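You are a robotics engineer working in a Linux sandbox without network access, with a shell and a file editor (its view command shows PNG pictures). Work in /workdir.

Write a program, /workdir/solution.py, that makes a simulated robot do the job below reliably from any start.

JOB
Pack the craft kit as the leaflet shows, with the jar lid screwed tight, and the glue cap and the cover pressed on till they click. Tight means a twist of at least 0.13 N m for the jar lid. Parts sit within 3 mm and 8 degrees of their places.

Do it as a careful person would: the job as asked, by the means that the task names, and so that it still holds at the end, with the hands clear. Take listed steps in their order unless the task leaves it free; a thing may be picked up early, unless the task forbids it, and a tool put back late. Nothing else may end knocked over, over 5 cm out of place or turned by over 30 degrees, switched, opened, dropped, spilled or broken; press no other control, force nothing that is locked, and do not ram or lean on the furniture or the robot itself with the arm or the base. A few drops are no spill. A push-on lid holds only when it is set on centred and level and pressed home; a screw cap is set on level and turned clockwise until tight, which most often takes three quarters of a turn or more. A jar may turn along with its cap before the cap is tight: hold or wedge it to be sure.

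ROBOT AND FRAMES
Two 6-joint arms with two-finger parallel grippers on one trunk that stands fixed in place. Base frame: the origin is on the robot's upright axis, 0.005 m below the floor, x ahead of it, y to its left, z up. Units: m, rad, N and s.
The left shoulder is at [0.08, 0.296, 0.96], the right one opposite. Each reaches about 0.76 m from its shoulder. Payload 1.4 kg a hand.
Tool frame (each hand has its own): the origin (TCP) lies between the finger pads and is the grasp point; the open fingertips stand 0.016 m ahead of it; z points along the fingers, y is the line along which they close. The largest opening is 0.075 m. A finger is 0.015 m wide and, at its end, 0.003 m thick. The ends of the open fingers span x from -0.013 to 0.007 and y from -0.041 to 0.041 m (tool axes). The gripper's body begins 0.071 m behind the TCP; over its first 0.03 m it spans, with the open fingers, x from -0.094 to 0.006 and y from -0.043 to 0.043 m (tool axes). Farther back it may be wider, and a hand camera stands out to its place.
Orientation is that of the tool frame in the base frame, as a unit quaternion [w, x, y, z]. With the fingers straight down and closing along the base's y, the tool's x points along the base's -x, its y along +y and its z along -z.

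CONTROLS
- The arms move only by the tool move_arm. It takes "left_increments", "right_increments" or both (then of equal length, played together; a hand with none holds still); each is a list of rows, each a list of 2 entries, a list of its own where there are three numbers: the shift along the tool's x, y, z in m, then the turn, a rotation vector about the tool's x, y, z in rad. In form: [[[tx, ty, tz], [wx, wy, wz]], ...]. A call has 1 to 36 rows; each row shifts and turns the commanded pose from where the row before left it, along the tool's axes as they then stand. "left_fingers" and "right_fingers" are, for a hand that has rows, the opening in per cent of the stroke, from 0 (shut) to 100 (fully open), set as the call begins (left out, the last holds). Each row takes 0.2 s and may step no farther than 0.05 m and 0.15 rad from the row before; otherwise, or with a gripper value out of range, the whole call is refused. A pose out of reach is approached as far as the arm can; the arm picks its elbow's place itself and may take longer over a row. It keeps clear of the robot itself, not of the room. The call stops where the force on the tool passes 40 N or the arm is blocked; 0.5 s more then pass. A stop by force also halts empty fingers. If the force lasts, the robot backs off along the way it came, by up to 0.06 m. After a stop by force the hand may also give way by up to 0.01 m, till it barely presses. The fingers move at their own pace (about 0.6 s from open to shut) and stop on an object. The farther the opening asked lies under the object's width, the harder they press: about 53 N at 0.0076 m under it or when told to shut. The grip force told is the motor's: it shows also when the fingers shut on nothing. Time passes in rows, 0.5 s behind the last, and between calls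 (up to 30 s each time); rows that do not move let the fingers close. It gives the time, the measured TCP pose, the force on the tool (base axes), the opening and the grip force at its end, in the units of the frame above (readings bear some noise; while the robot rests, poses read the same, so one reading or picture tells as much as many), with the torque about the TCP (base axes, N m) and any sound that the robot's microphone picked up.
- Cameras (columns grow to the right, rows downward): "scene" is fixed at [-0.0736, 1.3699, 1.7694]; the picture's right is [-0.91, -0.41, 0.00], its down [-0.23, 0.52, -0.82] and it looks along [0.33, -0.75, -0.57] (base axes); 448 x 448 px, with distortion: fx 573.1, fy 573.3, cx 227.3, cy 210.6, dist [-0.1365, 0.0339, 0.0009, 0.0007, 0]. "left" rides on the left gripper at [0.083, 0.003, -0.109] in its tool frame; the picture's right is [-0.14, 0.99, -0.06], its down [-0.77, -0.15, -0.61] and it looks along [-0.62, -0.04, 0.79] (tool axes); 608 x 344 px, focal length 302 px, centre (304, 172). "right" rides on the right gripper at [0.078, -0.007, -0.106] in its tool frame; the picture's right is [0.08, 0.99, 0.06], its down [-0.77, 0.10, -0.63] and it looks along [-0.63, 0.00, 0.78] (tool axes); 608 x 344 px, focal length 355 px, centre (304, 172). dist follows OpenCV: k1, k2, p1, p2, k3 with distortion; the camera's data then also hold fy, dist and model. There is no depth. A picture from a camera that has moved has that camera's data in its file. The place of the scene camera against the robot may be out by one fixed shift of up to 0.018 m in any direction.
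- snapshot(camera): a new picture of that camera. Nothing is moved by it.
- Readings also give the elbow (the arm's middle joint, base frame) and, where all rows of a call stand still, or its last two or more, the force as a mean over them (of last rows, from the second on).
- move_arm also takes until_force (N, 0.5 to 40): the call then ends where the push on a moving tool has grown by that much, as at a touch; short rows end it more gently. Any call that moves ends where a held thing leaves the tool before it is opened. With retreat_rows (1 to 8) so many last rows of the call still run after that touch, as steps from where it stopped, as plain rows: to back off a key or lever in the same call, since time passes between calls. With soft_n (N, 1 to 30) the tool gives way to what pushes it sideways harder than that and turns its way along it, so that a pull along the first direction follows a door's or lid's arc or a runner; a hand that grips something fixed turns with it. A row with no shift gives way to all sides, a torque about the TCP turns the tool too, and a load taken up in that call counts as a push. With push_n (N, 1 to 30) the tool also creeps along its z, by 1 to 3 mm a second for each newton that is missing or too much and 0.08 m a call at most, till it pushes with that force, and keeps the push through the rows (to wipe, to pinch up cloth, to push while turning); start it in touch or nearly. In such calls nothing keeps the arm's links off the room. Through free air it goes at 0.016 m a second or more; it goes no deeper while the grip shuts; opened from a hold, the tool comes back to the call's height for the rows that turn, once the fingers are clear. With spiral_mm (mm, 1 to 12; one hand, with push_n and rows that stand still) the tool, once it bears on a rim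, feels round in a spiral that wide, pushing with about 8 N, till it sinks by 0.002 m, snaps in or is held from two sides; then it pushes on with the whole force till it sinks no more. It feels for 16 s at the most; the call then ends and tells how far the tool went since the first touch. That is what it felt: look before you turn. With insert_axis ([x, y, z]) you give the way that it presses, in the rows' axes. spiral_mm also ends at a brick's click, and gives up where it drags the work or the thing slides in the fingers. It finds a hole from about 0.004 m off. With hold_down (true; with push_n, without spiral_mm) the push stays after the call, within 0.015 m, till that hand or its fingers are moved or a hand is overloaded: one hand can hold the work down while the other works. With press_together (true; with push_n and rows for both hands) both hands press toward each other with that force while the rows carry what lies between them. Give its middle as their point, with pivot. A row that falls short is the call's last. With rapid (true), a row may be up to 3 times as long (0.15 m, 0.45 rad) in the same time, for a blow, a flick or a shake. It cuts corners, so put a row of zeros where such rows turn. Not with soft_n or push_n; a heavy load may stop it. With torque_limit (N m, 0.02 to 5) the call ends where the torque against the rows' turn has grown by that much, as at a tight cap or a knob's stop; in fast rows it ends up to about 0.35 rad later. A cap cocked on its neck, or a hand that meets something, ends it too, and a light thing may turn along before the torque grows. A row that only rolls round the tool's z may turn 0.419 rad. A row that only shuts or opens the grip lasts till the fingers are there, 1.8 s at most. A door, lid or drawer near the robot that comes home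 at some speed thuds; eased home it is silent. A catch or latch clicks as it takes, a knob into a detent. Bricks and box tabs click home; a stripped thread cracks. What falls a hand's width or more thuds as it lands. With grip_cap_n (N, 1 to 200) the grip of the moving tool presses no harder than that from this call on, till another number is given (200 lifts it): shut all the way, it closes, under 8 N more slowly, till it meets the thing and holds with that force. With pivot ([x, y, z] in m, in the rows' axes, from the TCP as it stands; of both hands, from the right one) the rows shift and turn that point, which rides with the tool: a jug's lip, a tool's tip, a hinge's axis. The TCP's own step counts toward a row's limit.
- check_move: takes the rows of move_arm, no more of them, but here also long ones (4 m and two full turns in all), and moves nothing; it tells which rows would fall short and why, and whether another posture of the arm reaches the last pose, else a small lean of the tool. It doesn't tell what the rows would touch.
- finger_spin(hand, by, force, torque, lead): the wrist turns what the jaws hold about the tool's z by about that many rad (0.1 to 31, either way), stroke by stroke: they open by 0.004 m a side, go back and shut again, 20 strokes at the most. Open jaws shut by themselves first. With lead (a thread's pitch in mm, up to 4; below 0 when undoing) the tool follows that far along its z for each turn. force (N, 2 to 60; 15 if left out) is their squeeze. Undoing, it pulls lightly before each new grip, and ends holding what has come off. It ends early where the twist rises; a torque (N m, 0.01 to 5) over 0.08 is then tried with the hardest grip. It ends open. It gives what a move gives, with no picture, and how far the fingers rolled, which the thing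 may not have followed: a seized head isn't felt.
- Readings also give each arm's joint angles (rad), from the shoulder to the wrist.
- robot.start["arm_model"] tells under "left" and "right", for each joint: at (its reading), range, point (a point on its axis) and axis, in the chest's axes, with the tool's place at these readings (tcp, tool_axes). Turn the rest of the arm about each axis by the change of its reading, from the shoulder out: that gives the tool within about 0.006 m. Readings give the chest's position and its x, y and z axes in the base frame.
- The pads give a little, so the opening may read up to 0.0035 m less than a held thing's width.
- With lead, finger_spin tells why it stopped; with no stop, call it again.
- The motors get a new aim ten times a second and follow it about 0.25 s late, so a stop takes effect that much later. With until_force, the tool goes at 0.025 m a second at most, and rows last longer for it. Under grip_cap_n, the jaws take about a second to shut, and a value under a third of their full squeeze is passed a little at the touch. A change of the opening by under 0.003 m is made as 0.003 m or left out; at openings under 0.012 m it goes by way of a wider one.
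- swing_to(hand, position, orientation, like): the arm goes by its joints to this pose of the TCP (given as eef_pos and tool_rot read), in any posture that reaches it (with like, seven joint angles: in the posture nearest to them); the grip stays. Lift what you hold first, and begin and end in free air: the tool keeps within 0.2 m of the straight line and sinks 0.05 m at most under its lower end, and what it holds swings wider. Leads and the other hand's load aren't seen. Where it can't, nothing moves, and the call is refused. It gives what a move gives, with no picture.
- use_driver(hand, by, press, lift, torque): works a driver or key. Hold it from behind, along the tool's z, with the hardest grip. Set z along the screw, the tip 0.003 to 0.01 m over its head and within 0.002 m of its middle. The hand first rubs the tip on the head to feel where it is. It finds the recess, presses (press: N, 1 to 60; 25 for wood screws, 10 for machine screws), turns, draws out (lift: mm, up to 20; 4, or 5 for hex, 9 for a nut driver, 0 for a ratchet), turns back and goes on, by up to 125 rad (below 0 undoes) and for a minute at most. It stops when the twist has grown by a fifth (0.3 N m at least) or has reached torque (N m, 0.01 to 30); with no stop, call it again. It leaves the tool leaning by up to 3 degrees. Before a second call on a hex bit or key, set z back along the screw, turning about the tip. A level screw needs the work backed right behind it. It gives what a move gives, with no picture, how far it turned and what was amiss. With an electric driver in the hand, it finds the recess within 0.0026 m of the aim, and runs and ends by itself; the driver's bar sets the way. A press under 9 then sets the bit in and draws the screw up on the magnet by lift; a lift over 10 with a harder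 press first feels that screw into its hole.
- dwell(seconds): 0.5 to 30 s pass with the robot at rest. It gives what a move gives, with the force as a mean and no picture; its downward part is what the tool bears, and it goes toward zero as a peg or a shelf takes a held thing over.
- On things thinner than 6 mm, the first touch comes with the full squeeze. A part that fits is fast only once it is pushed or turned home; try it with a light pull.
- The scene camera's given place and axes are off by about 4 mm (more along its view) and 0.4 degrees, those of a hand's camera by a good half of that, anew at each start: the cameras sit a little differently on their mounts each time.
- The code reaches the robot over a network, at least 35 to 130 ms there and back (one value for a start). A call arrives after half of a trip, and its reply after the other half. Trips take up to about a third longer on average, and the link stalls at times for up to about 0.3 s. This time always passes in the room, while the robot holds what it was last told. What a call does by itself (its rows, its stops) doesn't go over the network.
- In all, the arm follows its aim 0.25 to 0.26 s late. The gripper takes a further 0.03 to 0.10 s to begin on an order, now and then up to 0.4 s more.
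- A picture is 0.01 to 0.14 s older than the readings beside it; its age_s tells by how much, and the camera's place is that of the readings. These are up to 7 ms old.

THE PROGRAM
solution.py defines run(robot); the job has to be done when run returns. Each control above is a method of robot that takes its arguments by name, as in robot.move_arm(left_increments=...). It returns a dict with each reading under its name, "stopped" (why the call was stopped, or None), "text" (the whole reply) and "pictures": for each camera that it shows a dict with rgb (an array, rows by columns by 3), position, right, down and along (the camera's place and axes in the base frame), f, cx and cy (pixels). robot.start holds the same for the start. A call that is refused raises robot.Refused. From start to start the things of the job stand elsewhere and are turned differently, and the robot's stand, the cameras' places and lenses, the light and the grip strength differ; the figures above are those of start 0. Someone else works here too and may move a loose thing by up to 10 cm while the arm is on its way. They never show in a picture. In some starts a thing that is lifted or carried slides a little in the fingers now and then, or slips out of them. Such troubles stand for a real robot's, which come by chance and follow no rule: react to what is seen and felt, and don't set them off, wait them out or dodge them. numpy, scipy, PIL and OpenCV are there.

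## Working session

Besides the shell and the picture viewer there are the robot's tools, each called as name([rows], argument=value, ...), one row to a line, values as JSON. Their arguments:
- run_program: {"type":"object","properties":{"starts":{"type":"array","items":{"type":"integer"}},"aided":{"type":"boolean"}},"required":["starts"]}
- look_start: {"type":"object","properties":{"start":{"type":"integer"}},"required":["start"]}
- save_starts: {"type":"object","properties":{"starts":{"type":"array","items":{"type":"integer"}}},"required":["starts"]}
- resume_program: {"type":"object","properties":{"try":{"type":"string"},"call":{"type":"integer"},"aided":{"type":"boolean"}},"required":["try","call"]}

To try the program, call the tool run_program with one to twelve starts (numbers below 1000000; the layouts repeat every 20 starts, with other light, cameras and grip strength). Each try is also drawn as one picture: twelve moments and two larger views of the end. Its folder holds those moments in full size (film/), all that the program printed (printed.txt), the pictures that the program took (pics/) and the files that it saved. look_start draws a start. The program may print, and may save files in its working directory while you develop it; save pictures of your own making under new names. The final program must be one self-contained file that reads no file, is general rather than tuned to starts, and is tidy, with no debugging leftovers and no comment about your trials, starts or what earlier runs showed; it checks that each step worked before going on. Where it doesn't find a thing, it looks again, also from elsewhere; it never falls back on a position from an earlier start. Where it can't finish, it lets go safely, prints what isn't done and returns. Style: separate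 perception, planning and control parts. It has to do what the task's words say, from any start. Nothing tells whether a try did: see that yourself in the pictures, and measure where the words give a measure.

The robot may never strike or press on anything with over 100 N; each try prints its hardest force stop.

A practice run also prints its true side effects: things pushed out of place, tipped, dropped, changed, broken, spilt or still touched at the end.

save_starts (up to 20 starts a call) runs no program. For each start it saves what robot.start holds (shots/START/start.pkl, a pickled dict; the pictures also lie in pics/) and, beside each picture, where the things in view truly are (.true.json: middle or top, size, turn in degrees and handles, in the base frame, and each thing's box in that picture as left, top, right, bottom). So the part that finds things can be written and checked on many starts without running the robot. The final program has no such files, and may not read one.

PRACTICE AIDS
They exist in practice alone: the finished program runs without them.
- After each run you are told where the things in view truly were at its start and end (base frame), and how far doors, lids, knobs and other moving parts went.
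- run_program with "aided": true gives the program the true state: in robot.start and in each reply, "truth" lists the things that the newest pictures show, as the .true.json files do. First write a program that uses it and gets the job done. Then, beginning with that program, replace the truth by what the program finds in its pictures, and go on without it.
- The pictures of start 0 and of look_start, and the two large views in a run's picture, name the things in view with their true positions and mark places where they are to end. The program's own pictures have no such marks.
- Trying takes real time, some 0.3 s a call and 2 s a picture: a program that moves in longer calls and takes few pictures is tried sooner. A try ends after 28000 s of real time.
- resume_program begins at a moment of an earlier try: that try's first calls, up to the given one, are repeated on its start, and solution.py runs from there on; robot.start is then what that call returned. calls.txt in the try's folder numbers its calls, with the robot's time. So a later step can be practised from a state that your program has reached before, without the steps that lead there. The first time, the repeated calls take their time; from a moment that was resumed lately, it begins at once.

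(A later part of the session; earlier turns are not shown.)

```bash
cd /workdir; cat src/s6_control.py
```

```text
# ======================================================================================
# Control
# ======================================================================================

STILL = [[0, 0, 0], [0, 0, 0]]
DEAD_BAND = np.array([0.0003, 0.0025, 0.0009, 0.0026, 0.0034, 0.0037])  # how far each joint trails its aim
GUARD_FORCE = 22
HARDEST_GRIP = 200
TIGHT = 0.14
TIGHTENING = [(34, 0.17), (35, 0.16), (36, 0.15), (36, TIGHT)]  # push (N) and twist (N m), as the jar keeps slipping
SCREWING = (2.5, 22)  # rad; a lid that binds sooner, or still doesn't after that, hasn't caught the thread
MOST_STEPS = 30


class Setback(Exception):
    """A step didn't work out. weight is how many further steps that uses up."""

    def __init__(self, reason, weight=2):
        super().__init__(reason)
        self.weight = weight


class Arms:
    """Motions of the two arms, in calibrated poses."""

    def __init__(self, robot, calibration):
        self.robot, self.calibration, self.readings = robot, calibration, robot.start
        self.slack = {hand: np.zeros(6) for hand in HANDS}
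        self.push, self.clicked = 0.0, False

    def joints(self, hand):
        return backward(hand, tool_reading(self.readings, hand))

    def tool(self, hand):
        return self.calibration.tool_at(hand, self.joints(hand))

    def opening(self, hand):
        return self.readings[hand + "_opening"]

    def load(self, hand):
        """How hard the tool presses down. Along a stretched arm, the force read is mostly the joints' friction."""
        joints, force = self.joints(hand), np.array(self.readings[hand + "_wrist_force"])
        shoulder, _, wrist, _ = forward(hand, joints)[1]
        along = (wrist - shoulder) / norm((wrist - shoulder)[:2])
        return force[2] - (joints[2] < 0.8) * along[2] * (force[:2] @ along[:2])

    def look(self, hand):
        return self.calibration.place(View(self.robot.snapshot(camera=hand)["pictures"][hand], self.readings, hand))

    def play(self, hand, rows, opening=None, **options):
        if opening is not None:
            options[hand + "_fingers"] = float(np.clip(100 * opening / FULL_OPENING, 0, 100))
        for k in range(0, len(rows), 36):
            try:
                self.readings = self.robot.move_arm(**{hand + "_increments": rows[k:k + 36]}, **options)
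            except self.robot.Refused as refusal:
                raise Setback(f"refused: {refusal}") from refusal
            self.clicked |= bool(re.search("^heard.*(snap|click)", self.readings["text"], re.MULTILINE))
            if self.readings["stopped"]:
                raise Setback(self.readings["stopped"])

    def squeeze(self, hand, force):
        self.play(hand, [STILL] * 3, 0, grip_cap_n=force)

    def _aim(self, hand, aims, rest, **options):
        steps = [inverse(a) @ b for a, b in itertools.pairwise(forward(hand, aims)[0])]
        self.play(hand, [[s[:3, 3].tolist(), rotvec(s).tolist()] for s in steps] + [STILL] * rest, **options)

    def follow(self, hand, path, pace=0.04, swing=0.135, rest=1, **options):
        """Runs through the postures at up to pace metres and swing radians a row, easing in and out."""
        path = np.vstack([np.linspace(a, b, 4) for a, b in itertools.pairwise(path)])
        twists = np.array([twist_between(a, b) for a, b in itertools.pairwise(forward(hand, path)[0])])
        gone = np.r_[0, np.cumsum(np.maximum(norm(twists[:, :3]) / pace, norm(twists[:, 3:]) / swing) + 1e-9)]
        speeds = np.r_[0.3, 0.7, np.ones(int(gone[-1]) - 1), 0.7, 0.3] if gone[-1] > 1 else np.ones(1)
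        stops = np.r_[0, np.cumsum(speeds)] * gone[-1] / speeds.sum()
        path = np.stack([np.interp(stops, gone, column) for column in path.T], -1)
        aims = [path[0] + self.slack[hand]]
        for before, joints in itertools.pairwise(path):
            self.slack[hand] = np.clip(self.slack[hand] + 4 * (joints - before), -DEAD_BAND, DEAD_BAND)
            aims.append(joints + self.slack[hand])
        self._aim(hand, aims + self.push * give(hand, path), rest, **options)

    def straight(self, hand, *targets, pace=0.015, **options):
        poses = [nudged(a, t * twist_between(a, b)) for a, b in itertools.pairwise([self.tool(hand), *targets])
                 for t in np.linspace(0, 1, 6)]
        path = self.calibration.joints_for(hand, np.array(poses))
        self.follow(hand, [self.joints(hand), *limited(path[1:] + self.joints(hand) - path[0])], pace, **options)

    def lift(self, hand, height, **options):
        self.straight(hand, shifted(self.tool(hand), UP * height), **options)

    def reach(self, hand, target, tolerance, **options):
        """Goes straight to a pose in free air and makes up for what the soft joints leave."""
        for gain in (1, 0.8, 0.7, 0.6):
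            self.straight(hand, nudged(self.tool(hand), gain * twist_between(self.tool(hand), target)), **options)
            miss = twist_between(self.tool(hand), target)
            if norm(miss[:3] * [1, 1, 0.6]) < tolerance and norm(miss[3:]) < 12 * tolerance:
                return
        if norm(miss[:3]) > 0.005:
            raise Setback("the hand doesn't get to its place")

    def turn(self, hand, centre, angle, **options):
        """Turns about the upright through a point of the tool; returns whether a torque limit ended that, and where."""
        start, stopped = self.tool(hand), False
        axis = frame(apply(start, centre))
        try:
            self.straight(hand, *(axis @ upright(0, 0, 0, share * angle) @ inverse(axis) @ start
                                  for share in np.linspace(0.1, 1, 10)), swing=0.1, **options)
        except Setback as stop:
            if "torque grew" not in str(stop):
                raise
            stopped = True
        return stopped, yaw_of(self.tool(hand) @ inverse(start))

    def bear(self, hand, force):
        """Presses straight down with this force on what the tool touches, or nearly touches."""
        for _ in range(11):
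            joints, change = self.joints(hand), np.clip(force - self.load(hand), -12, 7)
            if abs(change) < 2:
                break
            self._aim(hand, joints + np.outer(self.load(hand) + np.linspace(0, change, 3), give(hand, joints)), 3)
        self.push = force

    def ease(self, hand):
        if self.load(hand) > 5:
            self.bear(hand, 2.5)
        self.push = 0.0


class Packer:
    """Carries the leaflet's steps out."""

    def __init__(self, robot):
        self.scene = Scene()
        self.calibration, self.space = self.scene.calibration, Space(self.scene)
        self.planner, self.arms = Planner(self.scene, self.space), Arms(robot, self.calibration)
        self.working, self.given_up = None, set()
        self.screwed = 0.0

    # ---- getting about and looking

    def travel(self, hand, joints, opening=None, pace=0.045):
        if self.working not in (None, hand):
            self.park()
        scene, self.working = self.scene, hand
        load = scene.hull(scene.held, scene.in_hand) if scene.held else np.zeros((0, 3))
        path, short = self.space.route(hand, self.arms.joints(hand), limited(joints),
                                       self.arms.opening(hand) if opening is None else opening, load)
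        if short > 0.02:
            raise Setback("no clear way")
        self.arms.follow(hand, path, pace, rest=2, opening=opening)

    def park(self):
        if self.working:
            self.travel(self.working, parked(self.working), 0.02)
        self.working = None

    def begin(self):
        for hand in HANDS:
            measured = self.calibration.see_fingers(self.arms.look(hand))
            self.arms.follow(hand, [self.arms.joints(hand), parked(hand)], rest=2)
            if not measured:
                self.calibration.see_fingers(self.arms.look(hand))

    def look_from(self, hand, joints):
        self.travel(hand, joints, 0.003)
        return self.arms.look(hand)

    def observe(self, hand):
        """Looks, and returns the poses of the base and the loose parts that show."""
        view = self.arms.look(hand)
        base = self.scene.observe_base(view)
        return {BASE: None if base is None else level(base), **self.scene.observe_loose(view)}

    def survey(self):
        """Looks all over the table for the base and the missing parts."""
        scene = self.scene
        views = [self.look_from(hand, joints) for hand, joints in self.planner.lookouts()]
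        if not scene.base_found:
            scene.find_base(views)
        if not scene.base_found:
            raise Setback("the base doesn't show", 6)
        scene.find_parts([self.calibration.place(view) for view in views], scene.missing())
        self.space.learn()

    def search(self, part):
        """Looks for a part round where it was last."""
        place, views = self.scene.lost[part], []
        for hand, joints in self.planner.lookouts_on(place):
            views.append(self.look_from(hand, joints))
            base = self.scene.observe_base(views[-1])
            if base is not None and part not in FASTENED and self.scene.observe_seated(views[-1], part, base):
                return
            self.scene.find_parts(views, [part], around(place))
            if part in self.scene.loose:
                return

    def inspect(self, parts):
        """Makes sure that these parts sit in their seats."""
        scene, doubts = self.scene, dict.fromkeys(parts, 0)
        for hand, joints in self.planner.lookouts_on(self.calibration.base[:3, 3]):
            view = self.look_from(hand, joints)
            base = scene.observe_base(view)
            for part in list(doubts) if base is not None else ():
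                verdict = scene.observe_seated(view, part, base)
                doubts[part] += verdict is False
                if verdict:
                    del doubts[part]
            if not doubts:
                return
        wrong = [part for part, count in doubts.items() if count > 1]
        for part in wrong:
            scene.lose(part, scene.seat(part))
        if wrong:
            raise Setback(f"the {wrong[0].name} isn't in its seat")

    # ---- taking and leaving

    def locate(self, move):
        """Looks at the part that the hand is near, and returns its pose if that is still about as planned."""
        seen = self.observe(move.hand)
        if move.part in self.scene.seated and seen[BASE] is not None:
            seen[move.part] = self.scene.seat(move.part, seen[BASE])
        if seen.get(move.part) is None:
            self.scene.lose(move.part, move.start)
            raise Setback(f"the {move.part.name} isn't where it was")
        pose = turned_like(move.part, seen[move.part], move.start)
        change = twist_between(move.start, pose)
        if norm(change[:3]) > 0.012 or norm(change[3:]) > 0.15:
            raise Setback(f"the {move.part.name} has moved")
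        return pose

    def holds(self, move):
        """Whether anything is between the shut fingers; a part that has slid may hang by its neck."""
        return 0.005 < self.arms.opening(move.hand) < move.hold.width * self.scene.size + 0.006

    def grip(self, move):
        """Shuts the fingers on the part and returns its pose."""
        hand, arms = move.hand, self.arms
        standoff = self.planner.standoff(move.part, move.hold, move.start @ move.grasp)
        self.travel(hand, self.calibration.joints_for(hand, shifted(move.start @ move.grasp, standoff)),
                    self.planner.opening(move.hold))
        arms.reach(hand, shifted(self.locate(move) @ move.grasp, standoff - 0.008 * unit(standoff)), 0.0015)
        pose = self.locate(move)
        self.shut_on(move, pose)
        return pose

    def shut_on(self, move, pose):
        self.arms.reach(move.hand, pose @ move.grasp, 0.0012, pace=0.005, rest=2, until_force=GUARD_FORCE)
        self.arms.squeeze(move.hand, move.part.squeeze)
        if abs(self.arms.opening(move.hand) + 0.001 - move.hold.width * self.scene.size) > 0.0045:
            raise Setback(f"the fingers missed the {move.part.name}")

    def take(self, move):
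        """Grips the part, once more if the first grip is seen to be off, and lifts it."""
        scene, arms, hand = self.scene, self.arms, move.hand
        pose = self.grip(move)
        scene.observe_grip(arms.look(hand), move.part, pose, move.grasp)
        if norm((inverse(scene.in_hand) - move.grasp)[:3, 3] * [0.5, 0.5, 1]) > 0.0018 * (1 + (move.kind == "relay")):
            pose = arms.tool(hand) @ scene.in_hand
            arms.play(hand, [STILL] * 2, self.planner.opening(move.hold))
            self.shut_on(move, pose)
            scene.observe_grip(arms.look(hand), move.part, pose, move.grasp)
        arms.lift(hand, 0.025, pace=0.008, rest=2)
        scene.observe_held(arms.look(hand))

    def carry(self, move, height):
        """Brings the held part over its goal."""
        tool = shifted(move.goal, UP * height) @ inverse(self.scene.in_hand)
        self.travel(move.hand, self.calibration.joints_for(move.hand, tool), pace=0.03)
        if not self.holds(move):
            raise Setback(f"the {move.part.name} has slipped out")

    def let_go(self, move):
        arms, hand = self.arms, move.hand
        arms.ease(hand)
        self.scene.held = None
        arms.play(hand, [STILL] * 2, self.planner.opening(move.hold) - 0.006 * (move.kind == "seat"))
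        tool = arms.tool(hand)
        arms.straight(hand, shifted(tool, self.planner.standoff(move.part, move.hold, tool)), pace=0.008, rest=2)

    def set_down(self, move):
        arms, scene = self.arms, self.scene
        self.carry(move, 0.025)
        view = arms.look(move.hand)
        scene.observe_base(view)
        scene.observe_held(view)
        arms.reach(move.hand, shifted(move.goal, UP * 0.006) @ inverse(scene.in_hand), 0.0015, pace=0.005,
                   until_force=GUARD_FORCE)
        arms.straight(move.hand, shifted(move.goal, UP * -0.002) @ inverse(scene.in_hand), pace=0.003)
        scene.loose[move.part] = move.goal
        self.let_go(move)
        self.observe(move.hand)

    # ---- the kinds of move

    def relay(self, move):
        self.take(move)
        self.set_down(move)

    def slide(self, move):
        arms, hand, lift = self.arms, move.hand, UP * 0.002
        self.grip(move)
        try:
            arms.straight(hand, shifted(arms.tool(hand), lift), shifted(move.goal @ move.grasp, lift), pace=0.008)
        finally:
            self.calibration.loosen_base(0.01, arms.tool(hand) @ inverse(move.grasp))
        self.let_go(move)
        self.observe(hand)

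    def drag(self, move):
        scene, arms, hand = self.scene, self.arms, move.hand
        self.travel(hand, self.calibration.joints_for(hand, shifted(move.start @ move.grasp, UP * 0.025)), 0.0)
        tool, pull = self.locate(move) @ move.grasp, (move.goal - move.start)[:3, 3]
        arms.reach(hand, shifted(tool, UP * 0.003), 0.0015, pace=0.005)
        arms.bear(hand, 5)
        arms.straight(hand, shifted(arms.tool(hand), pull), pace=0.005)
        arms.ease(hand)
        arms.lift(hand, 0.04, pace=0.01, rest=2)
        scene.lose(move.part, move.goal)
        if move.part is not BASE:
            self.search(move.part)
            if (scene.loose.get(move.part, move.goal) - move.start)[:3, 3] @ unit(pull) < 0.006:
                raise Setback(f"the {move.part.name} didn't come along", 0)

    def seat(self, move):
        part, scene = move.part, self.scene
        self.take(move)
        self.insert(move)
        scene.seated[part] = scene.place(part)
        if part in (CAP, COVER):
            scene.fast.add(part)
        self.screwed = 0.0
        self.let_go(move)
        if part not in scene.fast:
            self.confirm(move)

    def screw(self, move):
        """One clockwise stroke on the lid.

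        Once the lid binds, the hand bears down to hold the jar still. It has to meet the full twist twice, and then
        turns on a little.
        """
        arms, hand, pose = self.arms, move.hand, self.grip(move)
        centre, left = (inverse(arms.tool(hand)) @ pose)[:3, 3] * [1, 0, 1], -yaw_of(inverse(move.start) @ move.goal)
        hard, tight = TIGHTENING[int(np.clip((self.screwed - 10) / 2, 0, len(TIGHTENING) - 1))]
        arms.squeeze(hand, HARDEST_GRIP)
        stops = 0
        for push, twist, most in ((14, 0.05, left), (hard, tight, left), (hard, TIGHT, 0.6), (hard, 0.22, 0.7)):
            arms.bear(hand, push)
            stopped, gone = arms.turn(hand, centre, -min(left, most), torque_limit=twist)
            stops, left, self.screwed = stops + stopped, left + gone, self.screwed - gone
            if not stopped or left < 0.6:
                break
        arms.ease(hand)
        if stops > 2 and self.screwed < SCREWING[0] or self.screwed > SCREWING[1]:
            arms.bear(hand, 14)
            arms.turn(hand, centre, -yaw_of(inverse(move.start) @ move.goal) - left + 0.3)
            arms.ease(hand)
            self.scene.unseat(LID)
            raise Setback("the lid hasn't caught the thread")
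        if stops > 2 and self.scene.fingertips_over(arms.look(hand), LID) > -0.0015:
            self.scene.fast.add(LID)
        self.let_go(move)
        self.confirm(move)

    # ---- putting a part into its seat

    def gauge(self, move, sunk=False):
        """Looks at the held part and its seat; returns the tool, the part and the seat as they appear."""
        scene, view = self.scene, self.arms.look(move.hand)
        base = scene.observe_base(view)
        rim_merges = move.part is COVER and (view.tool @ scene.in_hand)[2, 3] < self.calibration.table + 0.04
        if base is None or not (rim_merges or scene.observe_held(view, sunk) or sunk):
            raise Setback(f"lost sight of the {move.part.name} or its seat")
        pose = view.tool @ scene.in_hand
        seat = turned_like(move.part, scene.seat(move.part, base), pose)
        if norm((seat - move.goal)[:3, 3]) > 0.02:
            raise Setback("the base has moved")
        return view.tool, pose, seat

    def line_up(self, move, offset, tolerance):
        """Corrects by sight till the part hangs level at this offset from its seat; returns the tool pose for that."""
        for attempt in range(7):
            tool, pose, seat = self.gauge(move)
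            target, rim = shifted(seat, offset), move.part.shape.rim * self.scene.size
            aim, misses = target @ inverse(pose) @ tool, apply(target, rim) - apply(pose, rim)
            if norm(misses * [1, 1, 0.45]).max() < tolerance * (1 + 0.15 * attempt):
                return aim
            self.arms.reach(move.hand, aim, tolerance, pace=0.005, until_force=GUARD_FORCE)
        raise Setback(f"the {move.part.name} can't be lined up")

    def sink(self, move, aim, height):
        """Lowers the tool to aim; returns whether the part is felt and seen to get down to this height over its seat."""
        arms, hand, size = self.arms, move.hand, self.scene.size
        above = shifted(aim, UP * ((arms.tool(hand) - aim)[2, 3] - 0.0015))
        arms.straight(hand, above, shifted(aim, UP * -0.002), pace=0.003, rest=2)
        felt, entry = (arms.tool(hand) - aim)[2, 3], min(move.part.entry, 12) * size
        self.calibration.loosen_base(0.001)
        _, pose, seat = self.gauge(move, sunk=True)
        seen = apply(inverse(seat) @ pose, move.part.shape.rim * size)[:, 2] - height
        return felt < 0.0025 and seen.max() < 0.63 * entry and np.ptp(seen) < 0.46 * entry

    def insert(self, move):
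        """Lowers the part into its seat. Further attempts aim off along the line of sight, the least sure direction."""
        part, hand, arms = move.part, move.hand, self.arms
        entry, rest = part.entry * self.scene.size, {LID: 0.0045, CAP: 0.0015, COVER: 0.002}.get(part, 0)
        hover, stages = entry + 0.003, (entry - 0.003, rest) if part is SPOOL else (rest,)
        self.carry(move, 0.075 if part is COVER else entry + 0.02)
        for aside in (0, 0, 0.0015, -0.0015):
            if part is COVER:
                self.line_up(move, UP * 0.072, 0.003)
            ahead = unit(np.cross(arms.tool(hand)[:3, 1], UP))
            aim = self.line_up(move, UP * hover + aside * ahead, 0.0011 if part is COVER else 0.0008)
            sunk = all(self.sink(move, shifted(aim, UP * (height - hover)), height) for height in stages)
            if sunk and (part not in (CAP, COVER) or self.press_home(move)):
                return
            arms.ease(hand)
            arms.lift(hand, (aim - arms.tool(hand))[2, 3] + 0.003, pace=0.006)
        raise Setback(f"the {part.name} doesn't go in")

    def press_home(self, move):
        """Presses harder and harder till there is a click; returns whether there was one."""
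        for force in (6, 12, 18, 24, 29, 33):
            if not self.arms.clicked:
                if force > 0.6 * move.part.squeeze:
                    self.arms.squeeze(move.hand, force / 0.6)
                self.arms.bear(move.hand, force)
        return self.arms.clicked

    def confirm(self, move):
        view = self.arms.look(move.hand)
        base = self.scene.observe_base(view)
        if base is None or not self.scene.observe_seated(view, move.part, base):
            self.inspect([move.part])

    # ---- the job

    def execute(self, move):
        self.arms.clicked = False
        try:
            getattr(self, move.kind)(move)
        except Setback:
            self.planner.failures.append((move.hand, (move.goal if self.scene.held else move.start) @ move.grasp))
            self.recover(move)
            raise

    def recover(self, move):
        """Leaves the hand empty and raised; a part that it still holds goes back to where it was taken."""
        scene, arms, hand = self.scene, self.arms, move.hand
        arms.ease(hand)
        if scene.held and self.holds(move):
            try:
                arms.lift(hand, 0.07 if move.part is COVER else 0.03, pace=0.008)
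                return self.set_down(move._replace(kind="relay", goal=move.start))
            except Setback as setback:
                print(setback)
        if scene.held:
            scene.lose(move.part, arms.tool(hand))
        if self.working == hand:
            arms.play(hand, [STILL] * 2, self.planner.opening(move.hold) if move.hold else 0)
            arms.lift(hand, 0.04, pace=0.01)

    def step(self, part):
        """Does the next thing that this part needs."""
        scene = self.scene
        if scene.base_found:
            for other in scene.missing():
                if other in scene.lost and (other is part or other not in self.given_up):
                    self.search(other)
        for _ in range(2):
            if not scene.base_found or part in scene.missing() or set(scene.missing()) - self.given_up:
                self.survey()
        self.given_up = set(scene.missing())
        if part in self.given_up:
            raise Setback(f"the {part.name} doesn't show", 12)
        if part not in scene.undone():
            return
        move = self.planner.next_move(part)
        if not move:
            self.survey()
            raise Setback(f"no way to get at the {part.name}", 10)
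        if part is COVER and move.kind == "seat":
            self.inspect([other for other in scene.seated if other not in CARRIER.values()])
        self.execute(move)

    def pack(self):
        self.begin()
        budget = dict.fromkeys(PARTS, MOST_STEPS)
        while (undone := self.scene.undone()) and budget[undone[0]] > 0:
            try:
                budget[undone[0]] -= 1
                self.step(undone[0])
            except Setback as setback:
                budget[undone[0]] -= setback.weight
                print(setback)
        self.park()


def run(robot):
    packer = Packer(robot)
    try:
        packer.pack()
    except Setback as setback:
        print(setback)
    undone = packer.scene.undone()
    print("Not done: " + ", ".join(part.name for part in undone) if undone else "The kit is packed.")
```

```bash
cd /workdir/dev; cat > summ <<'E'
#!/bin/bash
# summ RUN: one block per start
for d in /workdir/runs/$1_start*; do echo "== $(basename $d) moves $(grep -c ^MOVE $d/log.txt) gauges $(grep -c gauge $d/log.txt) sunk $(grep -c gaugeS $d/log.txt)"; grep -nE "SETB|CRASH|END|DOUBT|!#" $d/log.txt | grep -vE "torque grew|heard: snap|hardest at [0-9]+ N$|DOUBT.* None " | cut -c1-${W:-200}; done
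E
sed -i 's/s\/ +\/ \/g;/s\/ +\/ \/g; s\/stops so far: [0-9]+, the hardest at [0-9]+ N\/\/;/' ctx; cat ctx; grep -n "^MOVE\|SETB" /workdir/runs/040_start180/log.txt | cut -c1-170 | head -20; W=200 ./ctx 040_start180 100,172 cover
```

```text
#!/bin/bash
# ctx RUN_startN from,to [parts-regex to keep among fits]
sed -n "$2p" /workdir/runs/$1/log.txt | awk -v k="${3:-base}" '/^    fit/{if($0!~k)next; key=$2$3; if(key==last){n++; if(n>1)next}else n=0; last=key} / pic [0-9]+$/{next} /seated|dep /{next} 1' | sed -E 's/ +/ /g; s/stops so far: [0-9]+, the hardest at [0-9]+ N//; s/\{.until_force.: 22\}/uf/' | cut -c1-${W:-130}
39:MOVE @37 orange chalk relay left lean7 w15 cost1.1 [462.   39.2] [400. 325.] cpu42
84:MOVE @55 sticker roll relay right lean14 w42 cost1.2 [470.  -14.3] [ 425. -250.] cpu44
135:SETBACK stopped in row 16 (right hand): the force on the tool passed its limit at 40 N (the readings are from after the stop); the commanded pose is now the measured 
181:MOVE @80 sticker roll relay right lean14 w42 cost1.3 [480.5  -8.2] [ 400. -175.] cpu47
246:MOVE @99 glitter jar relay left lean0 w36 cost0.9 [414.4 172.7] [400. 250.] cpu50
333:MOVE @117 base slide right lean27 w22.6 cost0.2 [586.1  71.4] [406.1  51.4] cpu52
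360:MOVE @128 base slide right lean0 w22.6 cost0.0 [415.3  51. ] [395.3  51. ] cpu54
385:MOVE @139 orange chalk seat left lean0 w15 cost0.0 [398.2 325.2] [367.6 135.4] cpu56
448:MOVE @162 yellow chalk seat left lean9 w15 cost0.6 [ 411.1 -122.4] [370.1 104.3] cpu58
508:MOVE @182 grey chalk seat left lean0 w15 cost0.9 [414.9 424.9] [370.9  72.5] cpu60
567:MOVE @205 pink chalk seat left lean0 w15 cost0.1 [472.5 246.2] [372.3  41.2] cpu62
653:MOVE @237 stamp seat left lean21 w30 cost1.0 [576.9 324.4] [360.5   4.1] cpu65
712:MOVE @260 spool seat left lean0 w34 cost0.0 [343.8 200.3] [435.8  11.8] cpu67
784:MOVE @285 sticker roll seat right lean14 w42 cost0.2 [ 399.6 -173.4] [399.2 -31.7] cpu70
904:MOVE @312 glue bottle relay left lean44 w26 cost1.6 [669.4 226.9] [475. 275.] cpu75
937:MOVE @329 glue bottle seat left lean0 w26 cost0.0 [479.5 276.5] [430.8 130.2] cpu76
1004:MOVE @355 glitter jar seat left lean0 w36 cost0.0 [400.3 249.1] [433.3  70.7] cpu79
1153:MOVE @378 glue cap relay right lean7 w17 cost1.2 [ 356.8 -215.6] [ 350. -125.] cpu85
1191:MOVE @396 glue cap seat left lean14 w17 cost0.1 [ 349.5 -124.7] [430.2 130.4] cpu86
1252:MOVE @423 jar lid drag right lean57 wNone cost8.8 [ 777.8 -138.3] [ 764.1 -141.4] cpu91
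 fit 26 cover q0.03 c0.22 sh0.14 n58 [ 2.3 -6.5 2.5 0. -0. -9.7]
 #61 move r n9 t118.2 [467.1 -11.8 769.8] F [-1.5 0. 1.5] Mz -0.03 o 0.0551 uf 
 #62 move r n3 t120.5 [467.1 -11.3 768.9] F [0.8 0. 1.8] Mz 0.01 o 0.0387 {'grip_cap_n': 25} 
 #64 move r n8 t122.8 [466.6 -11.8 793.2] F [ 3.7 2.9 -0.6] Mz 0.01 o 0.0387 
 !#66 move r n18 t127.4 [ 421.4 -246.6 814.8] F [-0.9 -0.1 0.7] Mz 0.01 o 0.0382  | stopped in row 16 (right hand): the force on the tool passed its limit at 40 N (the readings are from after the stop
SETBACK stopped in row 16 (right hand): the force on the tool passed its limit at 40 N (the readings are from after the stop); the commanded pose is now the measured one
 !#67 move r n7 t129.3 [ 421.9 -246.3 845.2] F [ 0.7 0.1 -0.5] Mz -0.01 o 0.0382 
 !#68 move r n17 t133.4 [469.2 -10.1 794. ] F [-0.1 0.8 1.7] Mz 0.03 o 0.0382 
 !#70 move r n7 t136.2 [468. -9. 778.8] F [2.3 1. 7.8] Mz -0.01 o 0.0382 uf 
 !#71 move r n2 t137.2 [467.7 -8.3 778. ] F [ 1.3 0.3 11.6] Mz -0.02 o 0.0382 uf 
 !#72 move r n2 t138.2 [468.2 -9.4 777.5] F [ 1.6 1. 15.1] Mz -0.03 o 0.0382 uf 
 !#73 move r n2 t139.2 [468.1 -9. 777.3] F [-4.2 -3. 14.9] Mz -0.03 o 0.0382 uf 
 !#74 move r n7 t141.2 [475.1 -4.2 764.6] F [-1. -0.6 9.5] Mz 0.01 o 0.0385 
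 !#75 move r n5 t142.8 [476.1 -4. 765.8] F [2. 1.8 4.8] Mz -0.01 o 0.0385 
 !#76 move r n5 t144.4 [476.3 -4.1 766.2] F [-2.1 -1.3 0.4] Mz 0.02 o 0.0385 
 !#77 move r n5 t146.0 [476.3 -4.4 765.9] F [2.9 2.7 4.4] Mz 0.01 o 0.0385 
 !#78 move r n2 t147.2 [477.7 -8.4 766.5] F [ 4.6 -0.1 6.5] Mz 0.01 o 0.0551 
```

```bash
cd /workdir; cat src/s5_plan.py
```

```text
# ======================================================================================
# Planning
# ======================================================================================

DOWN = np.diag([-1.0, 1.0, -1.0])
PAD = np.array([-0.003, 0, 0.009])
TIP_CORNERS = np.array([[0.0053, 0, TIP], [-0.0066, 0, TIP]])
LEANS = np.array([-0.6, -0.45, -0.3, -0.15, 0, 0.12, 0.24, 0.36, 0.48, 0.6, 0.7, 0.78, 0.86, 1])
DRAG_ATTITUDES = ([-0.3, -0.15, 0, 0.15, 0.3],  # swings, leans and rolls
                  np.r_[-0.8:1:0.08, 1:1.17:0.02], [-1.9, -1.5, -1.1, -0.7, 0, 0.7, 1.1, 1.5, 1.9])
SURVEY = np.array([(0, 0.2, 0.99, 0.3, 0), (0.3, 0.2, 0.99, 0, 0), (0.15, 0.27, 0.99, 0, 0.8), (0, 0.27, 0.99, 0.15, 1.2),
                   (0.15, 0.34, 0.99, 0.15, 1.95), (0.6, 0.42, 0.99, 0, 1.95), (0.15, 0.34, 0.99, 0.3, 0.8),
                   (0.6, 0.42, 0.96, 0.1, 0.3)])
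SHELF = (upright(0.05, 0, 0.805), (0.255, 0.86, 0), 0.064)

# Balls (x, y, z, radius; mm, tool frame) that enclose a finger, measured from its pad, and the rest of the hand.
FINGER_BALLS = np.array([(2, 1, 13, 3), (-4, 1, 13, 3), (1, 2, 3, 5), (-12, 2, 3, 5), (0, 4, -10, 6), (-22, 4, -10, 6),
                         (-2, 7, -25, 9), (-17, 7, -25, 9), (-32, 7, -25, 9), (-5, 11, -45, 14), (-26, 11, -45, 14),
                         (-48, 11, -45, 14)]) * MM
HAND_BALLS = np.array([(x, y, -74, 17) for x in (-6, -32, -58, -82) for y in (-44, -15, 15, 44)] +
                      [(-44, 0, -110, 42), (-44, 0, -166, 45), (15, 0, -112, 14), (45, 0, -110, 14)]) * MM
CAMERA, CAMERA_RADIUS = np.array([0.08, 0, -0.107]), 0.021
FIELD_OF_VIEW = np.array([0.88, 0.49])  # tangents of the half angles
LINE_OF_SIGHT = np.outer([0.2, 0.4, 0.6, 0.8], CAMERA)


def tool_axes(heading, lean=0.0, roll=0.0):
    """Fingers down, the camera behind them as seen along the heading, the fingertips leant forward."""
    return turns(2, heading) @ turns(1, -lean) @ DOWN @ turns(2, roll)


def posture(hand, inward, reach, height, lean, roll):
    """Joints from the arm's turn toward the middle, the wrist's reach and the tool's height, lean and roll."""
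    axes = tool_axes(inward * INWARD[hand], lean, roll * INWARD[hand])
    place = ROOT[hand] + turns(2, inward * INWARD[hand]) @ [reach, 0, 0] + axes @ [TCP_OFFSET, 0, HAND + WRIST]
    return np.clip(backward(hand, frame((*place[:2], height), axes)), *JOINT_LIMITS)


def parked(hand):
    return posture(hand, 0.15, 0.17, 1.04, 0.25, 0)


def hull_planes(points):
    """Rows (nx, ny, d) such that the largest n.p + d is about the distance outside the points' convex hull."""
    return ConvexHull(np.asarray(points)[:, :2]).equations


def beyond(planes, points):
    return (points[..., :2] @ planes[:, :2].T + planes[:, 2]).max(-1)


def carried(poses, points):
    """The points in each of an array of poses."""
    return points @ np.swapaxes(poses[..., :3, :3], -1, -2) + poses[..., None, :3, 3]


def moved(poses, shifts):
    return frames(poses[..., :3, 3] + shifts, poses[..., :3, :3])


class Move(NamedTuple):
    """Takes a part from start to goal. grasp is the tool's pose in the part.

    Kinds: seat, relay (to a resting place), slide (the base), drag (with the fingertips on top), screw.
    """

    cost: float
    part: Part
    hand: str
    hold: Hold | None
    grasp: np.ndarray
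    start: np.ndarray
    goal: np.ndarray
    kind: str


class Space:
    """Tells how much room an arm has, and finds ways through it."""

    def __init__(self, scene):
        self.scene = scene
        self.footprints = np.zeros((0, 3))
        self.table_planes = self.open_planes = None

    def learn(self):
        """The table surely reaches as far as things have been seen on it, and no wall stands between them."""
        rims = [apply(pose, part.shape.rim * self.scene.size) for part, pose in self.scene.poses().items()]
        self.footprints = np.vstack([self.footprints, *rims])
        self.table_planes = hull_planes(self.footprints)
        self.open_planes = hull_planes(np.vstack([self.footprints, spots((-0.2, 0.17), (-0.42, 0.42), 0)]))

    def obstacles(self, poses):
        """Upright prisms (pose, outline, height) for the things at these poses."""
        size, prisms = self.scene.size, [SHELF]
        for part, pose in poses.items():
            pieces = [((0, 0), part.shape.outline, {BASE: 17, COVER: 81}.get(part, part.shape.height))]
            if part is BASE:
                pieces += [(SPOOL.seat[:2], disc(4), 41), (ROLL.seat[:2], disc(11.3), 29)]
            if part is COVER:
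                pieces += [((0, 0), (70, 16, 0), 101.5)]
            prisms += [(pose @ frame(np.r_[at, 0] * size), np.multiply(outline, size), height * size)
                       for at, outline, height in pieces]
        return prisms

    def balls(self, hand, joints, opening, load=np.zeros((0, 3))):
        """Centres and radii of balls round the fingers, the hand, what it holds, and the arm."""
        calibration = self.scene.calibration
        finger = FINGER_BALLS + [0, opening / 2, 0, 0]
        camera = np.r_[calibration.mounts.get(hand, frame(CAMERA))[:3, 3], CAMERA_RADIUS]
        own = np.vstack([finger, finger * [1, -1, 1, 1], HAND_BALLS, camera, np.c_[load, np.zeros(len(load))]])
        _, elbow, pitch, wrist = np.moveaxis(forward(hand, joints)[1], -2, 0)
        ahead = np.cross(unit(wrist - pitch), turns(2, joints[..., 0])[..., 1])
        arm = np.stack([wrist + 0.068 * ahead] + [pitch + t * (elbow - pitch) for t in (0, 0.25, 0.5, 0.75, 1)], -2)
        centres = np.concatenate([carried(calibration.tool_at(hand, joints), own[:, :3]), arm], -2)
        return centres, np.r_[own[:, 3], 0.04, [0.048] * 5]

    @staticmethod
    def clearance(centres, radii, prisms):
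        gaps = np.full(centres.shape[:-1], 1.0)
        for pose, outline, height in prisms:
            near = centres[..., 2] - radii < pose[2, 3] + height + 0.03
            x, y, z = apply(inverse(pose), centres[near]).T
            side, top = outline_distance(x, y, *outline), np.maximum(z - height, -z)
            gaps[near] = np.minimum(gaps[near], np.where((side > 0) & (top > 0), np.hypot(side, top),
                                                         np.maximum(side, top)))
        return (gaps - radii).min(-1)

    def arm_clearance(self, hand, centres, radii):
        """Room to the other arm, which waits parked."""
        other = HANDS[hand == "left"]
        there, sizes = self.balls(other, parked(other), 0.03)
        there, sizes, big = there[sizes > 0.02], sizes[sizes > 0.02] + 0.035, radii > 0.02
        return (norm(centres[..., big, None, :] - there) - radii[big, None] - sizes).min((-1, -2))

    def trespass(self, centres, radii):
        """A cost for reaching past the things, where a wall or the leaflet (which leans back) may stand."""
        if self.open_planes is None:
            return np.zeros(centres.shape[:-2])
        past = beyond(self.open_planes, centres) + radii - 0.015
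        low = past - 0.5 * (centres[..., 2] - self.scene.calibration.table)
        return 15 * np.maximum(past.max(-1), 0) + 80 * np.maximum(low.max(-1), 0)

    def raised(self, hand, joints, height):
        tool = self.scene.calibration.tool_at(hand, joints)
        if tool[2, 3] >= height:
            return joints
        off_shelf = shifted(tool, (max(0.25 - tool[0, 3], 0), 0, height - tool[2, 3]))
        return limited(self.scene.calibration.joints_for(hand, off_shelf), min(joints[2], 0.4))

    def route(self, hand, start, end, opening, load=np.zeros((0, 3))):
        """Postures from start to end along the lowest way that keeps clear, and how short of room that is."""
        prisms, table, ways = self.obstacles(self.scene.poses()), self.scene.calibration.table, []
        prisms += [(frame(place), disc(0.1 + part.shape.outline[0] / 2 * MM), part.shape.height * MM)
                   for part, place in self.scene.lost.items() if part in self.scene.missing() and part is not self.scene.held]
        for height, fold in itertools.product(np.arange(0.08, 0.31, 0.03), (0, 0.25, 0.5)):
            a, b = (self.raised(hand, joints, table + height) for joints in (start, end))
            middle = self.raised(hand, (a + b) / 2 + fold * np.array([0, -1, 1, 0, 0, 0]), table + height)
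            path = np.vstack([np.linspace(p, q, 10) for p, q in itertools.pairwise([start, a, middle, b, end])])
            centres, radii = self.balls(hand, path, opening, load)
            room = np.min([self.clearance(centres, radii, prisms), self.arm_clearance(hand, centres, radii),
                           (centres[..., 2] - radii).min(-1) - table], 0)
            gone = np.r_[0, np.cumsum(norm(np.diff(centres[:, 0], axis=0)))]
            need = np.minimum(np.minimum(room[0] + 0.15 * gone, room[-1] + 0.15 * (gone[-1] - gone)) - 0.003, 0.025)
            short = max((need - room).max(), 0)
            ways.append((300 * short + gone[-1] + height + self.trespass(centres, radii).max(), short, path))
        _, short, path = min(ways, key=lambda way: way[0])
        return path, short


class Planner:
    """Chooses which hand takes a part, how, and by way of which resting place."""

    def __init__(self, scene, space):
        self.scene, self.space = scene, space
        self.failures, self.rounds = [], 0

    def lookouts(self):
        """Hands and postures from which the whole table shows; each round has somewhat different ones."""
        shift = np.array([0.08, 0.025, -0.015, 0, 0.4]) * np.sin(2.1 * self.rounds)
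        self.rounds += 1
        return [(hand, posture(hand, *(station + np.r_[abs(shift[0]), shift[1:]]))) for hand in HANDS for station in SURVEY]

    def lookouts_on(self, place, count=3):
        """Hands and postures from which this place shows well, each from another side."""
        calibration, ranked, chosen = self.scene.calibration, [], []
        for hand in HANDS:
            joints = np.array([posture(hand, inward, reach, calibration.table + 0.19, lean, roll) for inward, reach, lean, roll
                               in itertools.product(np.arange(-0.2, 0.9, 0.2), (0.24, 0.32, 0.4, 0.45), (0, 0.15),
                                                    np.arange(-1.8, 1.9, 0.45))])
            cameras = calibration.tool_at(hand, joints) @ calibration.mounts[hand]
            x, y, z = np.einsum("ni,nij->jn", place - cameras[:, :3, 3], cameras[:, :3, :3])
            centres, radii = self.space.balls(hand, joints, 0)
            behind_fingers = (np.abs(x) < 0.17 * z) & (y > -0.2 * z)
            cost = np.hypot(np.arctan2(x, z) / 2, np.arctan2(y, z) + 0.24) + 2 * np.abs(z - 0.3) + 0.2 * behind_fingers
            cost += self.space.trespass(centres, radii) + 9 * (self.space.arm_clearance(hand, centres, radii) < 0.02)
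            ranked += zip(cost, [hand] * len(cost), joints, cameras[:, :3, 3])
        for _, hand, joints, eye in sorted(ranked, key=lambda entry: entry[0]):
            if len(chosen) < count and all(norm(eye - other) > 0.08 for *_, other in chosen):
                chosen.append((hand, joints, eye))
        return [(hand, joints) for hand, joints, _ in chosen]

    def opening(self, hold):
        return min((hold.width + hold.room) * self.scene.size, FULL_OPENING)

    def standoff(self, part, hold, tools):
        """The shift from a grasp to where the fingers are over the part and the camera sees it."""
        way = unit(0.4 * UP - tools[..., :3, 2])
        top = 30 if part is BASE else part.shape.height
        return way / way[..., 2:] * ((top - hold.height) * self.scene.size + 0.015)

    def grasps(self, part, hold):
        headings = np.arange(0, 2 * np.pi, np.pi / 8) if hold.across is None else [hold.across - np.pi / 2]
        headings, leans = (a.ravel() for a in np.meshgrid(headings, LEANS))
        axes = tool_axes(headings, leans)
        places = np.r_[hold.at, 0] * self.scene.size - axes @ PAD
        places[:, 2] = hold.height * self.scene.size - (axes[:, 2] @ TIP_CORNERS.T).min(1)
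        return frames(places, axes), leans

    def effort(self, hand, tools, shifts, opening, part, pose, others, reserve=0.15):
        """What it costs to stand at each tool pose on the part, and at its shifts; infinite where that can't be.

        reserve is how much the elbow stays bent, for later corrections.
        """
        space = self.space
        joints = self.scene.calibration.joints_for(hand, np.stack([tools] + [moved(tools, s) for s in shifts], -3))
        slack = np.minimum(joints - JOINT_LIMITS[0] - [0, 0, reserve, 0, 0, 0], JOINT_LIMITS[1] - joints).min(-2)
        able, cost = (slack > 0.03).all(-1), np.full(tools.shape[:-2], np.inf)
        if able.any():
            joints, slack = joints[able], slack[able]
            centres, radii = space.balls(hand, joints, opening)
            fingers, things = np.arange(len(radii)) < 2 * len(FINGER_BALLS), space.obstacles(others)
            body, sizes = centres[..., ~fingers, :], radii[~fingers]
            rooms = np.min([space.clearance(body, sizes, things),
                            space.clearance(centres[..., fingers, :], radii[fingers], things),
                            space.clearance(body, sizes, space.obstacles({part: pose})),
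                            space.arm_clearance(hand, centres, radii),
                            (body[..., 2] - sizes).min(-1) - self.scene.calibration.table], 2)
            strain = np.maximum(0.2 - slack, 0).sum(1) + np.square(joints[:, 0, 4:]) @ [0.8, 0.05]
            tight = 60 * np.maximum(0.008 - rooms.min(0), 0) + 80 * np.maximum(0.012 - rooms[0], 0)
            tight[rooms.min(0) <= 0] = np.inf
            veiled = space.clearance(carried(tools[able], LINE_OF_SIGHT), 0.004, things) < 0
            cost[able] = strain + tight + veiled + space.trespass(centres, radii).max(1)
        for failed_hand, tool in self.failures:
            alike = (norm((tools - tool)[..., :3, 3]) < 0.03) & (norm((tools - tool)[..., :3, 0]) < 0.45)
            cost += 0.6 * alike * (failed_hand == hand)
        return cost

    def blindness(self, hand, tools, base):
        """A cost for tool poses from which little of the base shows."""
        points = apply(base, spots(range(-110, 111, 20), range(-66, 67, 22), 17) * self.scene.size)
        seen = carried(np.linalg.inv(tools @ self.scene.calibration.mounts[hand]), points)
        share = (np.abs(seen[..., :2]) < FIELD_OF_VIEW * seen[..., 2:]).all(-1).mean(-1)
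        return np.where(share > 0.05, 8 * np.maximum(0.2 - share, 0), np.inf)

    def options(self, hand, part, hold, pose, others, final=False):
        """For each grasp: its least cost over the part's like-looking turns, and the pose so turned."""
        grasps, leans = self.grasps(part, hold)
        variants = pose @ frames(0, turns(2, np.arange(0, 6.28, part.period or np.pi / 12)))
        tools = variants[None] @ grasps[:, None]
        shifts = [self.standoff(part, hold, tools), UP * (0.075 if part is COVER and final else 0.028)]
        cost = self.effort(hand, tools, shifts, self.opening(hold) - 0.008 * final, part, pose, others)
        if final:
            cost += self.blindness(hand, moved(tools, shifts[1]), pose @ frame(-part.seat * self.scene.size))
        most = {LID: 0, CAP: 0.25, COVER: 0.7}.get(part, 0.5) if final else np.inf
        lean_cost = np.where(np.abs(leans) > most, np.inf, (1.5 if final else 0.3) * leans**2 - np.minimum(leans, 0))
        lean_cost += 5 * np.maximum(leans - (0.5 if final else 0.86), 0)
        return cost.min(1) + lean_cost + hold.handicap * (1 if final else 0.25), variants[cost.argmin(1)]

    def _others(self, part, on_base=False):
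        under = (BASE, CARRIER.get(part)) if on_base else ()
        return {other: pose for other, pose in self.scene.poses().items() if other is not part and other not in under}

    def table_of(self, part, pose, final=False, others=None):
        others = self._others(part, self.scene.on_base(pose)) if others is None else others
        holds = [BY_THE_ROLL] if part is BASE and ROLL in self.scene.seated else part.holds
        return {(hand, hold): self.options(hand, part, hold, pose, others, final)
                for hand in HANDS for hold in holds if norm((pose[:3, 3] - ROOT[hand])[:2]) < 0.8}

    def link(self, part, picks, puts, final=False):
        """The cheapest move that two tables of options have in common, if any."""
        best = None
        for hand, hold in (key for key in picks if key in puts):
            cost = picks[hand, hold][0] + puts[hand, hold][0]
            k = cost.argmin()
            if cost[k] < (best.cost if best else np.inf):
                best = Move(cost[k], part, hand, hold, self.grasps(part, hold)[0][k], picks[hand, hold][1][k],
                            puts[hand, hold][1][k], "seat" if final else "slide" if part is BASE else "relay")
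        return best

    def resting_places(self, part, base, keep_clear):
        """Free poses on the table, the handiest first, each with a cost."""
        scene, start = self.scene, self.scene.loose[part]
        places = table_grid(WORK_AREA, 0.025, scene.calibration.table).reshape(-1, 3)
        places = places[(beyond(self.space.table_planes, places) < 0) & (places[:, 0] > 0.27)]
        steps = yaw_of(start) + np.arange(0, part.period - 0.01 if part.period else 0.1, np.pi / 6)
        places, yaws = np.repeat(places, len(steps), 0), np.tile(steps, len(places))
        rims = posed(np.vstack([part.shape.rim, part.shape.rim / 2]) * scene.size, places, yaws)
        room = self.space.clearance(rims, 0.0, self.space.obstacles(self._others(part)))
        if keep_clear is not None:
            room = np.minimum(room, beyond(keep_clear, rims).min(1) - 0.005)
        reach = {hand: norm((places - ROOT[hand])[:, :2]) for hand in HANDS}
        cost = 1.2 * norm(places - start[:3, 3]) + 12 * np.maximum(0.045 - room, 0)
        cost += 0.1 * np.abs(wrap(yaws - yaw_of(start), part.period or 1))
        for end, weight in ((start, 1.5), (scene.seat(part, base), 5)):
            cost += weight * np.min([np.maximum(np.maximum(reach[hand], norm((end[:3, 3] - ROOT[hand])[:2])), 0.43) +
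                                     np.maximum(0.3 - reach[hand], 0) + 0.3 * np.maximum(reach[hand] - 0.43, 0) - 0.43
                                     for hand in HANDS], 0)
        cost[(room < 0.018) | (beyond(self.space.table_planes, rims).max(1) > 0.005)] = np.inf
        while cost.min(initial=np.inf) < np.inf:
            k = cost.argmin()
            yield cost[k], upright(*places[k], yaws[k])
            cost[(norm(places - places[k]) < 0.04) & (yaws == yaws[k])] = np.inf

    def relay(self, part, picks, puts, base=None, keep_clear=None):
        """The first move of the cheapest way to the seat that leads over one resting place or several."""
        places, rests, best = self.resting_places(part, base, keep_clear), [], None
        for count, good_enough in ((12, 2.5), (24, 3.5), (90, 0)):
            rests += [(0.8 + 0.5 * cost, self.table_of(part, pose)) for cost, pose in itertools.islice(places, count)]
            to_go = collections.defaultdict(lambda: np.inf, {key: cost for key, (cost, _) in puts.items()})
            for _ in range(3):
                tolls = [toll + min([(cost + to_go[key]).min() for key, (cost, _) in rest.items()] +
                                    [np.inf if keep_clear is None else 5]) for toll, rest in rests]
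                for toll, (_, rest) in zip(tolls, rests):
                    to_go.update({key: np.minimum(to_go[key], cost + toll) for key, (cost, _) in rest.items()})
            for toll, (_, rest) in zip(tolls, rests):
                move = self.link(part, picks, rest)
                if move and move.cost + toll < (best.cost if best else np.inf):
                    best = move._replace(cost=move.cost + toll)
            if best and best.cost < good_enough:
                break
        return best

    def touches(self, part, start, pull):
        """Where the fingertips may bear on a part for this pull, each with a cost.

        They catch best just past an edge. On the flat top they may slip, and near its front they would tip the part.
        """
        size, height, ahead, places = self.scene.size, part.shape.height, unit(pull), []
        if part is BASE:
            return [(apply(start, np.r_[other.seat[:2], 16] * size), 0) for other in (STAMP, BOTTLE, JAR)]
        backs = -np.sign(ahead @ start[:3, :2]) * start[:3, :2] if part.period else -ahead[:, None]
        for back, width in zip(backs.T, (HANDLE if part is COVER else part.shape).outline):
            places += [(start[:3, 3] + (UP * height + (width / 2 + past) * back) * size, cost)
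                       for past, cost in ((7, 0), (4, 0.5), (3, 0.9), (-2, 3), (-10, 3.1), (-16, 3.3))
                       if back @ ahead < -0.5 and (past > 0 or width + past > 0.5 * height + norm(pull) / size)]
        return places

    def drag(self, part, others=None):
        """The cheapest way to draw a part into easier reach with the closed fingertips on top of it."""
        scene, moves = self.scene, []
        start, others = scene.poses()[part], self._others(part) if others is None else others
        swing, lean, roll = (a.ravel() for a in np.meshgrid(*DRAG_ATTITUDES))
        for hand in HANDS:
            away = (start[:3, 3] - ROOT[hand]) * [1, 1, 0]
            ahead = unit(away) * np.sign(0.3 - norm(away))
            axes = tool_axes(np.arctan2(away[1], away[0]) + swing, lean, roll)
            corners = np.einsum("nij,nj->ni", axes, TIP_CORNERS[(axes[:, 2] @ TIP_CORNERS.T).argmin(1)])
            for angle, length in itertools.product((0, -0.4, 0.4, -0.8, 0.8), (0.08, 0.05, 0.03, 0.014)):
                pull = length * rot(UP * angle) @ ahead
                rims = apply(start, part.shape.rim * scene.size) + np.linspace(0.3, 1, 5)[:, None, None] * pull
                if (self.space.clearance(rims, 0.0, self.space.obstacles(others)).min() < 0.012 or
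                        beyond(self.space.table_planes, rims).max() > 0.02):
                    continue
                for touch, risk in self.touches(part, start, pull):
                    tools = frames(touch - corners, axes)
                    cost = self.effort(hand, tools, [UP * 0.025, pull], 0, part, start, others, reserve=0.06)
                    cost += risk * (0.6 + 10 * length) + np.abs(lean) + 0.1 * np.abs(roll) + 2 * angle**2 - 10 * length
                    if cost.min() < np.inf:
                        moves.append(Move(5 + cost.min(), part, hand, None, inverse(start) @ tools[cost.argmin()],
                                          start, shifted(start, pull), "drag"))
        return min(moves, key=lambda move: move.cost, default=None)

    def toward_seat(self, part):
        """The next move that gets the part to its seat, or nearer to that."""
        picks = self.table_of(part, self.scene.loose[part])
        puts = self.table_of(part, self.scene.seat(part), True)
        hides_the_kit = part is COVER and not self.scene.flat(self.scene.loose[part])
        moves = [None if hides_the_kit else self.link(part, picks, puts, True)]
        if not moves[0] or moves[0].cost > 1.2:
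            moves.append(self.link(part, picks, picks) and self.relay(part, picks, puts))
        distance = min(norm((self.scene.loose[part][:3, 3] - ROOT[hand])[:2]) for hand in HANDS)
        if all(not move or move.cost > 6 for move in moves) and not 0.22 < distance < 0.5 and part not in (BOTTLE, JAR):
            moves.append(self.drag(part))
        return min(filter(None, moves), key=lambda move: move.cost, default=None) or self.make_room(part)

    def out_of_the_way(self, part, keep_clear, base=None):
        puts = self.table_of(part, self.scene.seat(part, base), True, {})
        return self.relay(part, self.table_of(part, self.scene.loose[part]), puts, base, keep_clear)

    def make_room(self, part):
        """Moves a neighbour away that keeps the hands from the part."""
        pose = self.scene.poses()[part]
        for other in sorted(self.scene.loose, key=lambda other: norm((self.scene.loose[other] - pose)[:3, 3])):
            rest = {p: at for p, at in self._others(part).items() if p is not other}
            picks = self.table_of(part, pose, others=rest)
            wish = other is not part and (self.link(part, picks, picks) or self.drag(part, rest))
            if wish:
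                palm = apply(wish.start @ wish.grasp, np.vstack([HAND_BALLS[:, :3], CAMERA]))
                move = self.out_of_the_way(other, hull_planes(np.vstack([palm, pose[:3, 3] + ring(0.04, 0)])))
                if move:
                    return move
        return None

    def workable(self, base):
        """Whether a hand could seat every part that is still to go in, with the base at this pose."""
        return all(any(np.isfinite(cost).any() for cost, _ in
                       self.table_of(part, self.scene.seat(part, base), True, {}).values())
                   for part in PARTS[::-1] if part not in self.scene.seated)

    def swept(self, goal):
        return hull_planes(np.vstack([self.scene.hull(BASE, pose) for pose in (self.scene.calibration.base, goal)]))

    def in_the_way(self, planes):
        return [part for part, pose in self.scene.loose.items()
                if beyond(planes, self.scene.hull(part, pose)).min() < 0.011]

    def base_goal(self):
        """The pose for the base that brings its seats within easy reach for the least shifting of things."""
        scene, start, ranked = self.scene, self.scene.calibration.base, []
        parts = [part for part in PARTS if part not in scene.seated]
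        roots = np.array([ROOT[hand][:2] for hand in HANDS])[:, None]
        fetch = norm(np.array([scene.loose.get(part, start)[:2, 3] for part in parts]) - roots)
        for dx, dy, turn in itertools.product(np.arange(-0.3, 0.05, 0.02), np.arange(-0.24, 0.25, 0.02),
                                              (0, -0.22, 0.22, -0.45, 0.45)):
            goal = nudged(start, np.r_[dx, dy, 0, UP * turn])
            rim = apply(goal, BASE.shape.rim * scene.size)
            reach = norm(apply(goal, np.array([part.seat for part in parts]) * scene.size)[:, :2] - roots)
            if rim[:, 0].min() < 0.25 or (LID in parts and reach[:, parts.index(LID)].min() > 0.44):
                continue
            leans = np.maximum(np.stack([np.maximum(reach, fetch), reach]) - 0.45, 0).min(1) / 0.22
            cost = np.minimum(np.where(leans[0] < 0.48, 2 * leans[0]**2, 9), 1 + 2 * leans[1]**2).sum()
            cost += 40 * max(reach[fetch[:, -1].argmin(), -1] - 0.47, 0)  # the cover is too big to hand over
            cost += 100 * max(beyond(self.space.table_planes, rim).max() - 0.015, 0)
            cost += sum(3 if part is COVER else 1 for part in self.in_the_way(self.swept(goal)))
            ranked.append((cost + 4 * np.hypot(dx, dy) + abs(turn) + 0.6 * (norm([dx, dy, turn]) > 0.01), goal))
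        ranked.sort(key=lambda entry: entry[0])
        return next((goal for _, goal in ranked[:80] if self.workable(shifted(goal, (0.01, 0, 0)))), None)

    def toward_base_goal(self, goal):
        """The next move that gets the base to its goal: things in its way go first."""
        planes, start = self.swept(goal), self.scene.calibration.base
        blockers = self.in_the_way(planes)
        for part in sorted(blockers, key=lambda part: -part.shape.outline[1]):
            move = self.out_of_the_way(part, planes, goal)
            if move:
                return move
        if blockers:
            return None
        picks = self.table_of(BASE, start, others={p: at for p, at in self._others(BASE).items()
                                                   if p is not ROLL or p in self.scene.loose})
        for share in (1, 0.5):
            puts = self.table_of(BASE, nudged(start, share * twist_between(start, goal)), others=self.scene.loose)
            move = self.link(BASE, picks, puts)
            if move:
                return move
        return self.drag(BASE) or self.make_room(BASE)

    def stroke(self):
        """The longest and easiest clockwise stroke on the jar's lid."""
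        seat, hold, step, moves = self.scene.seat(LID), LID.holds[0]._replace(height=4), np.pi / 12, []
        grasp = self.grasps(LID, hold)[0][LEANS == 0][0]
        poses = seat @ frames(0, turns(2, -step * np.arange(33)))
        for hand in HANDS:
            cost = self.effort(hand, poses @ grasp, [UP * 0.03], self.opening(hold), LID, seat, self._others(LID, True))
            moves += [Move(cost[k:k + n + 1].max() - n * step, LID, hand, hold, grasp, poses[k], poses[k + n], "screw")
                      for k in range(24) for n in range(2, 9)]
        return min((move for move in moves if move.cost < np.inf), key=lambda move: move.cost, default=None)

    def next_move(self, part):
        """What to do next for this part. The base is brought within easy reach first."""
        scene, base = self.scene, self.scene.calibration.base
        if part is LID and part in scene.seated:
            return self.stroke() or self.drag(BASE)
        if not scene.seated or not self.workable(base):
            goal = self.base_goal()
            move = goal is not None and not np.allclose(goal, base) and self.toward_base_goal(goal)
            if move:
                return move
        return self.toward_seat(part)
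```

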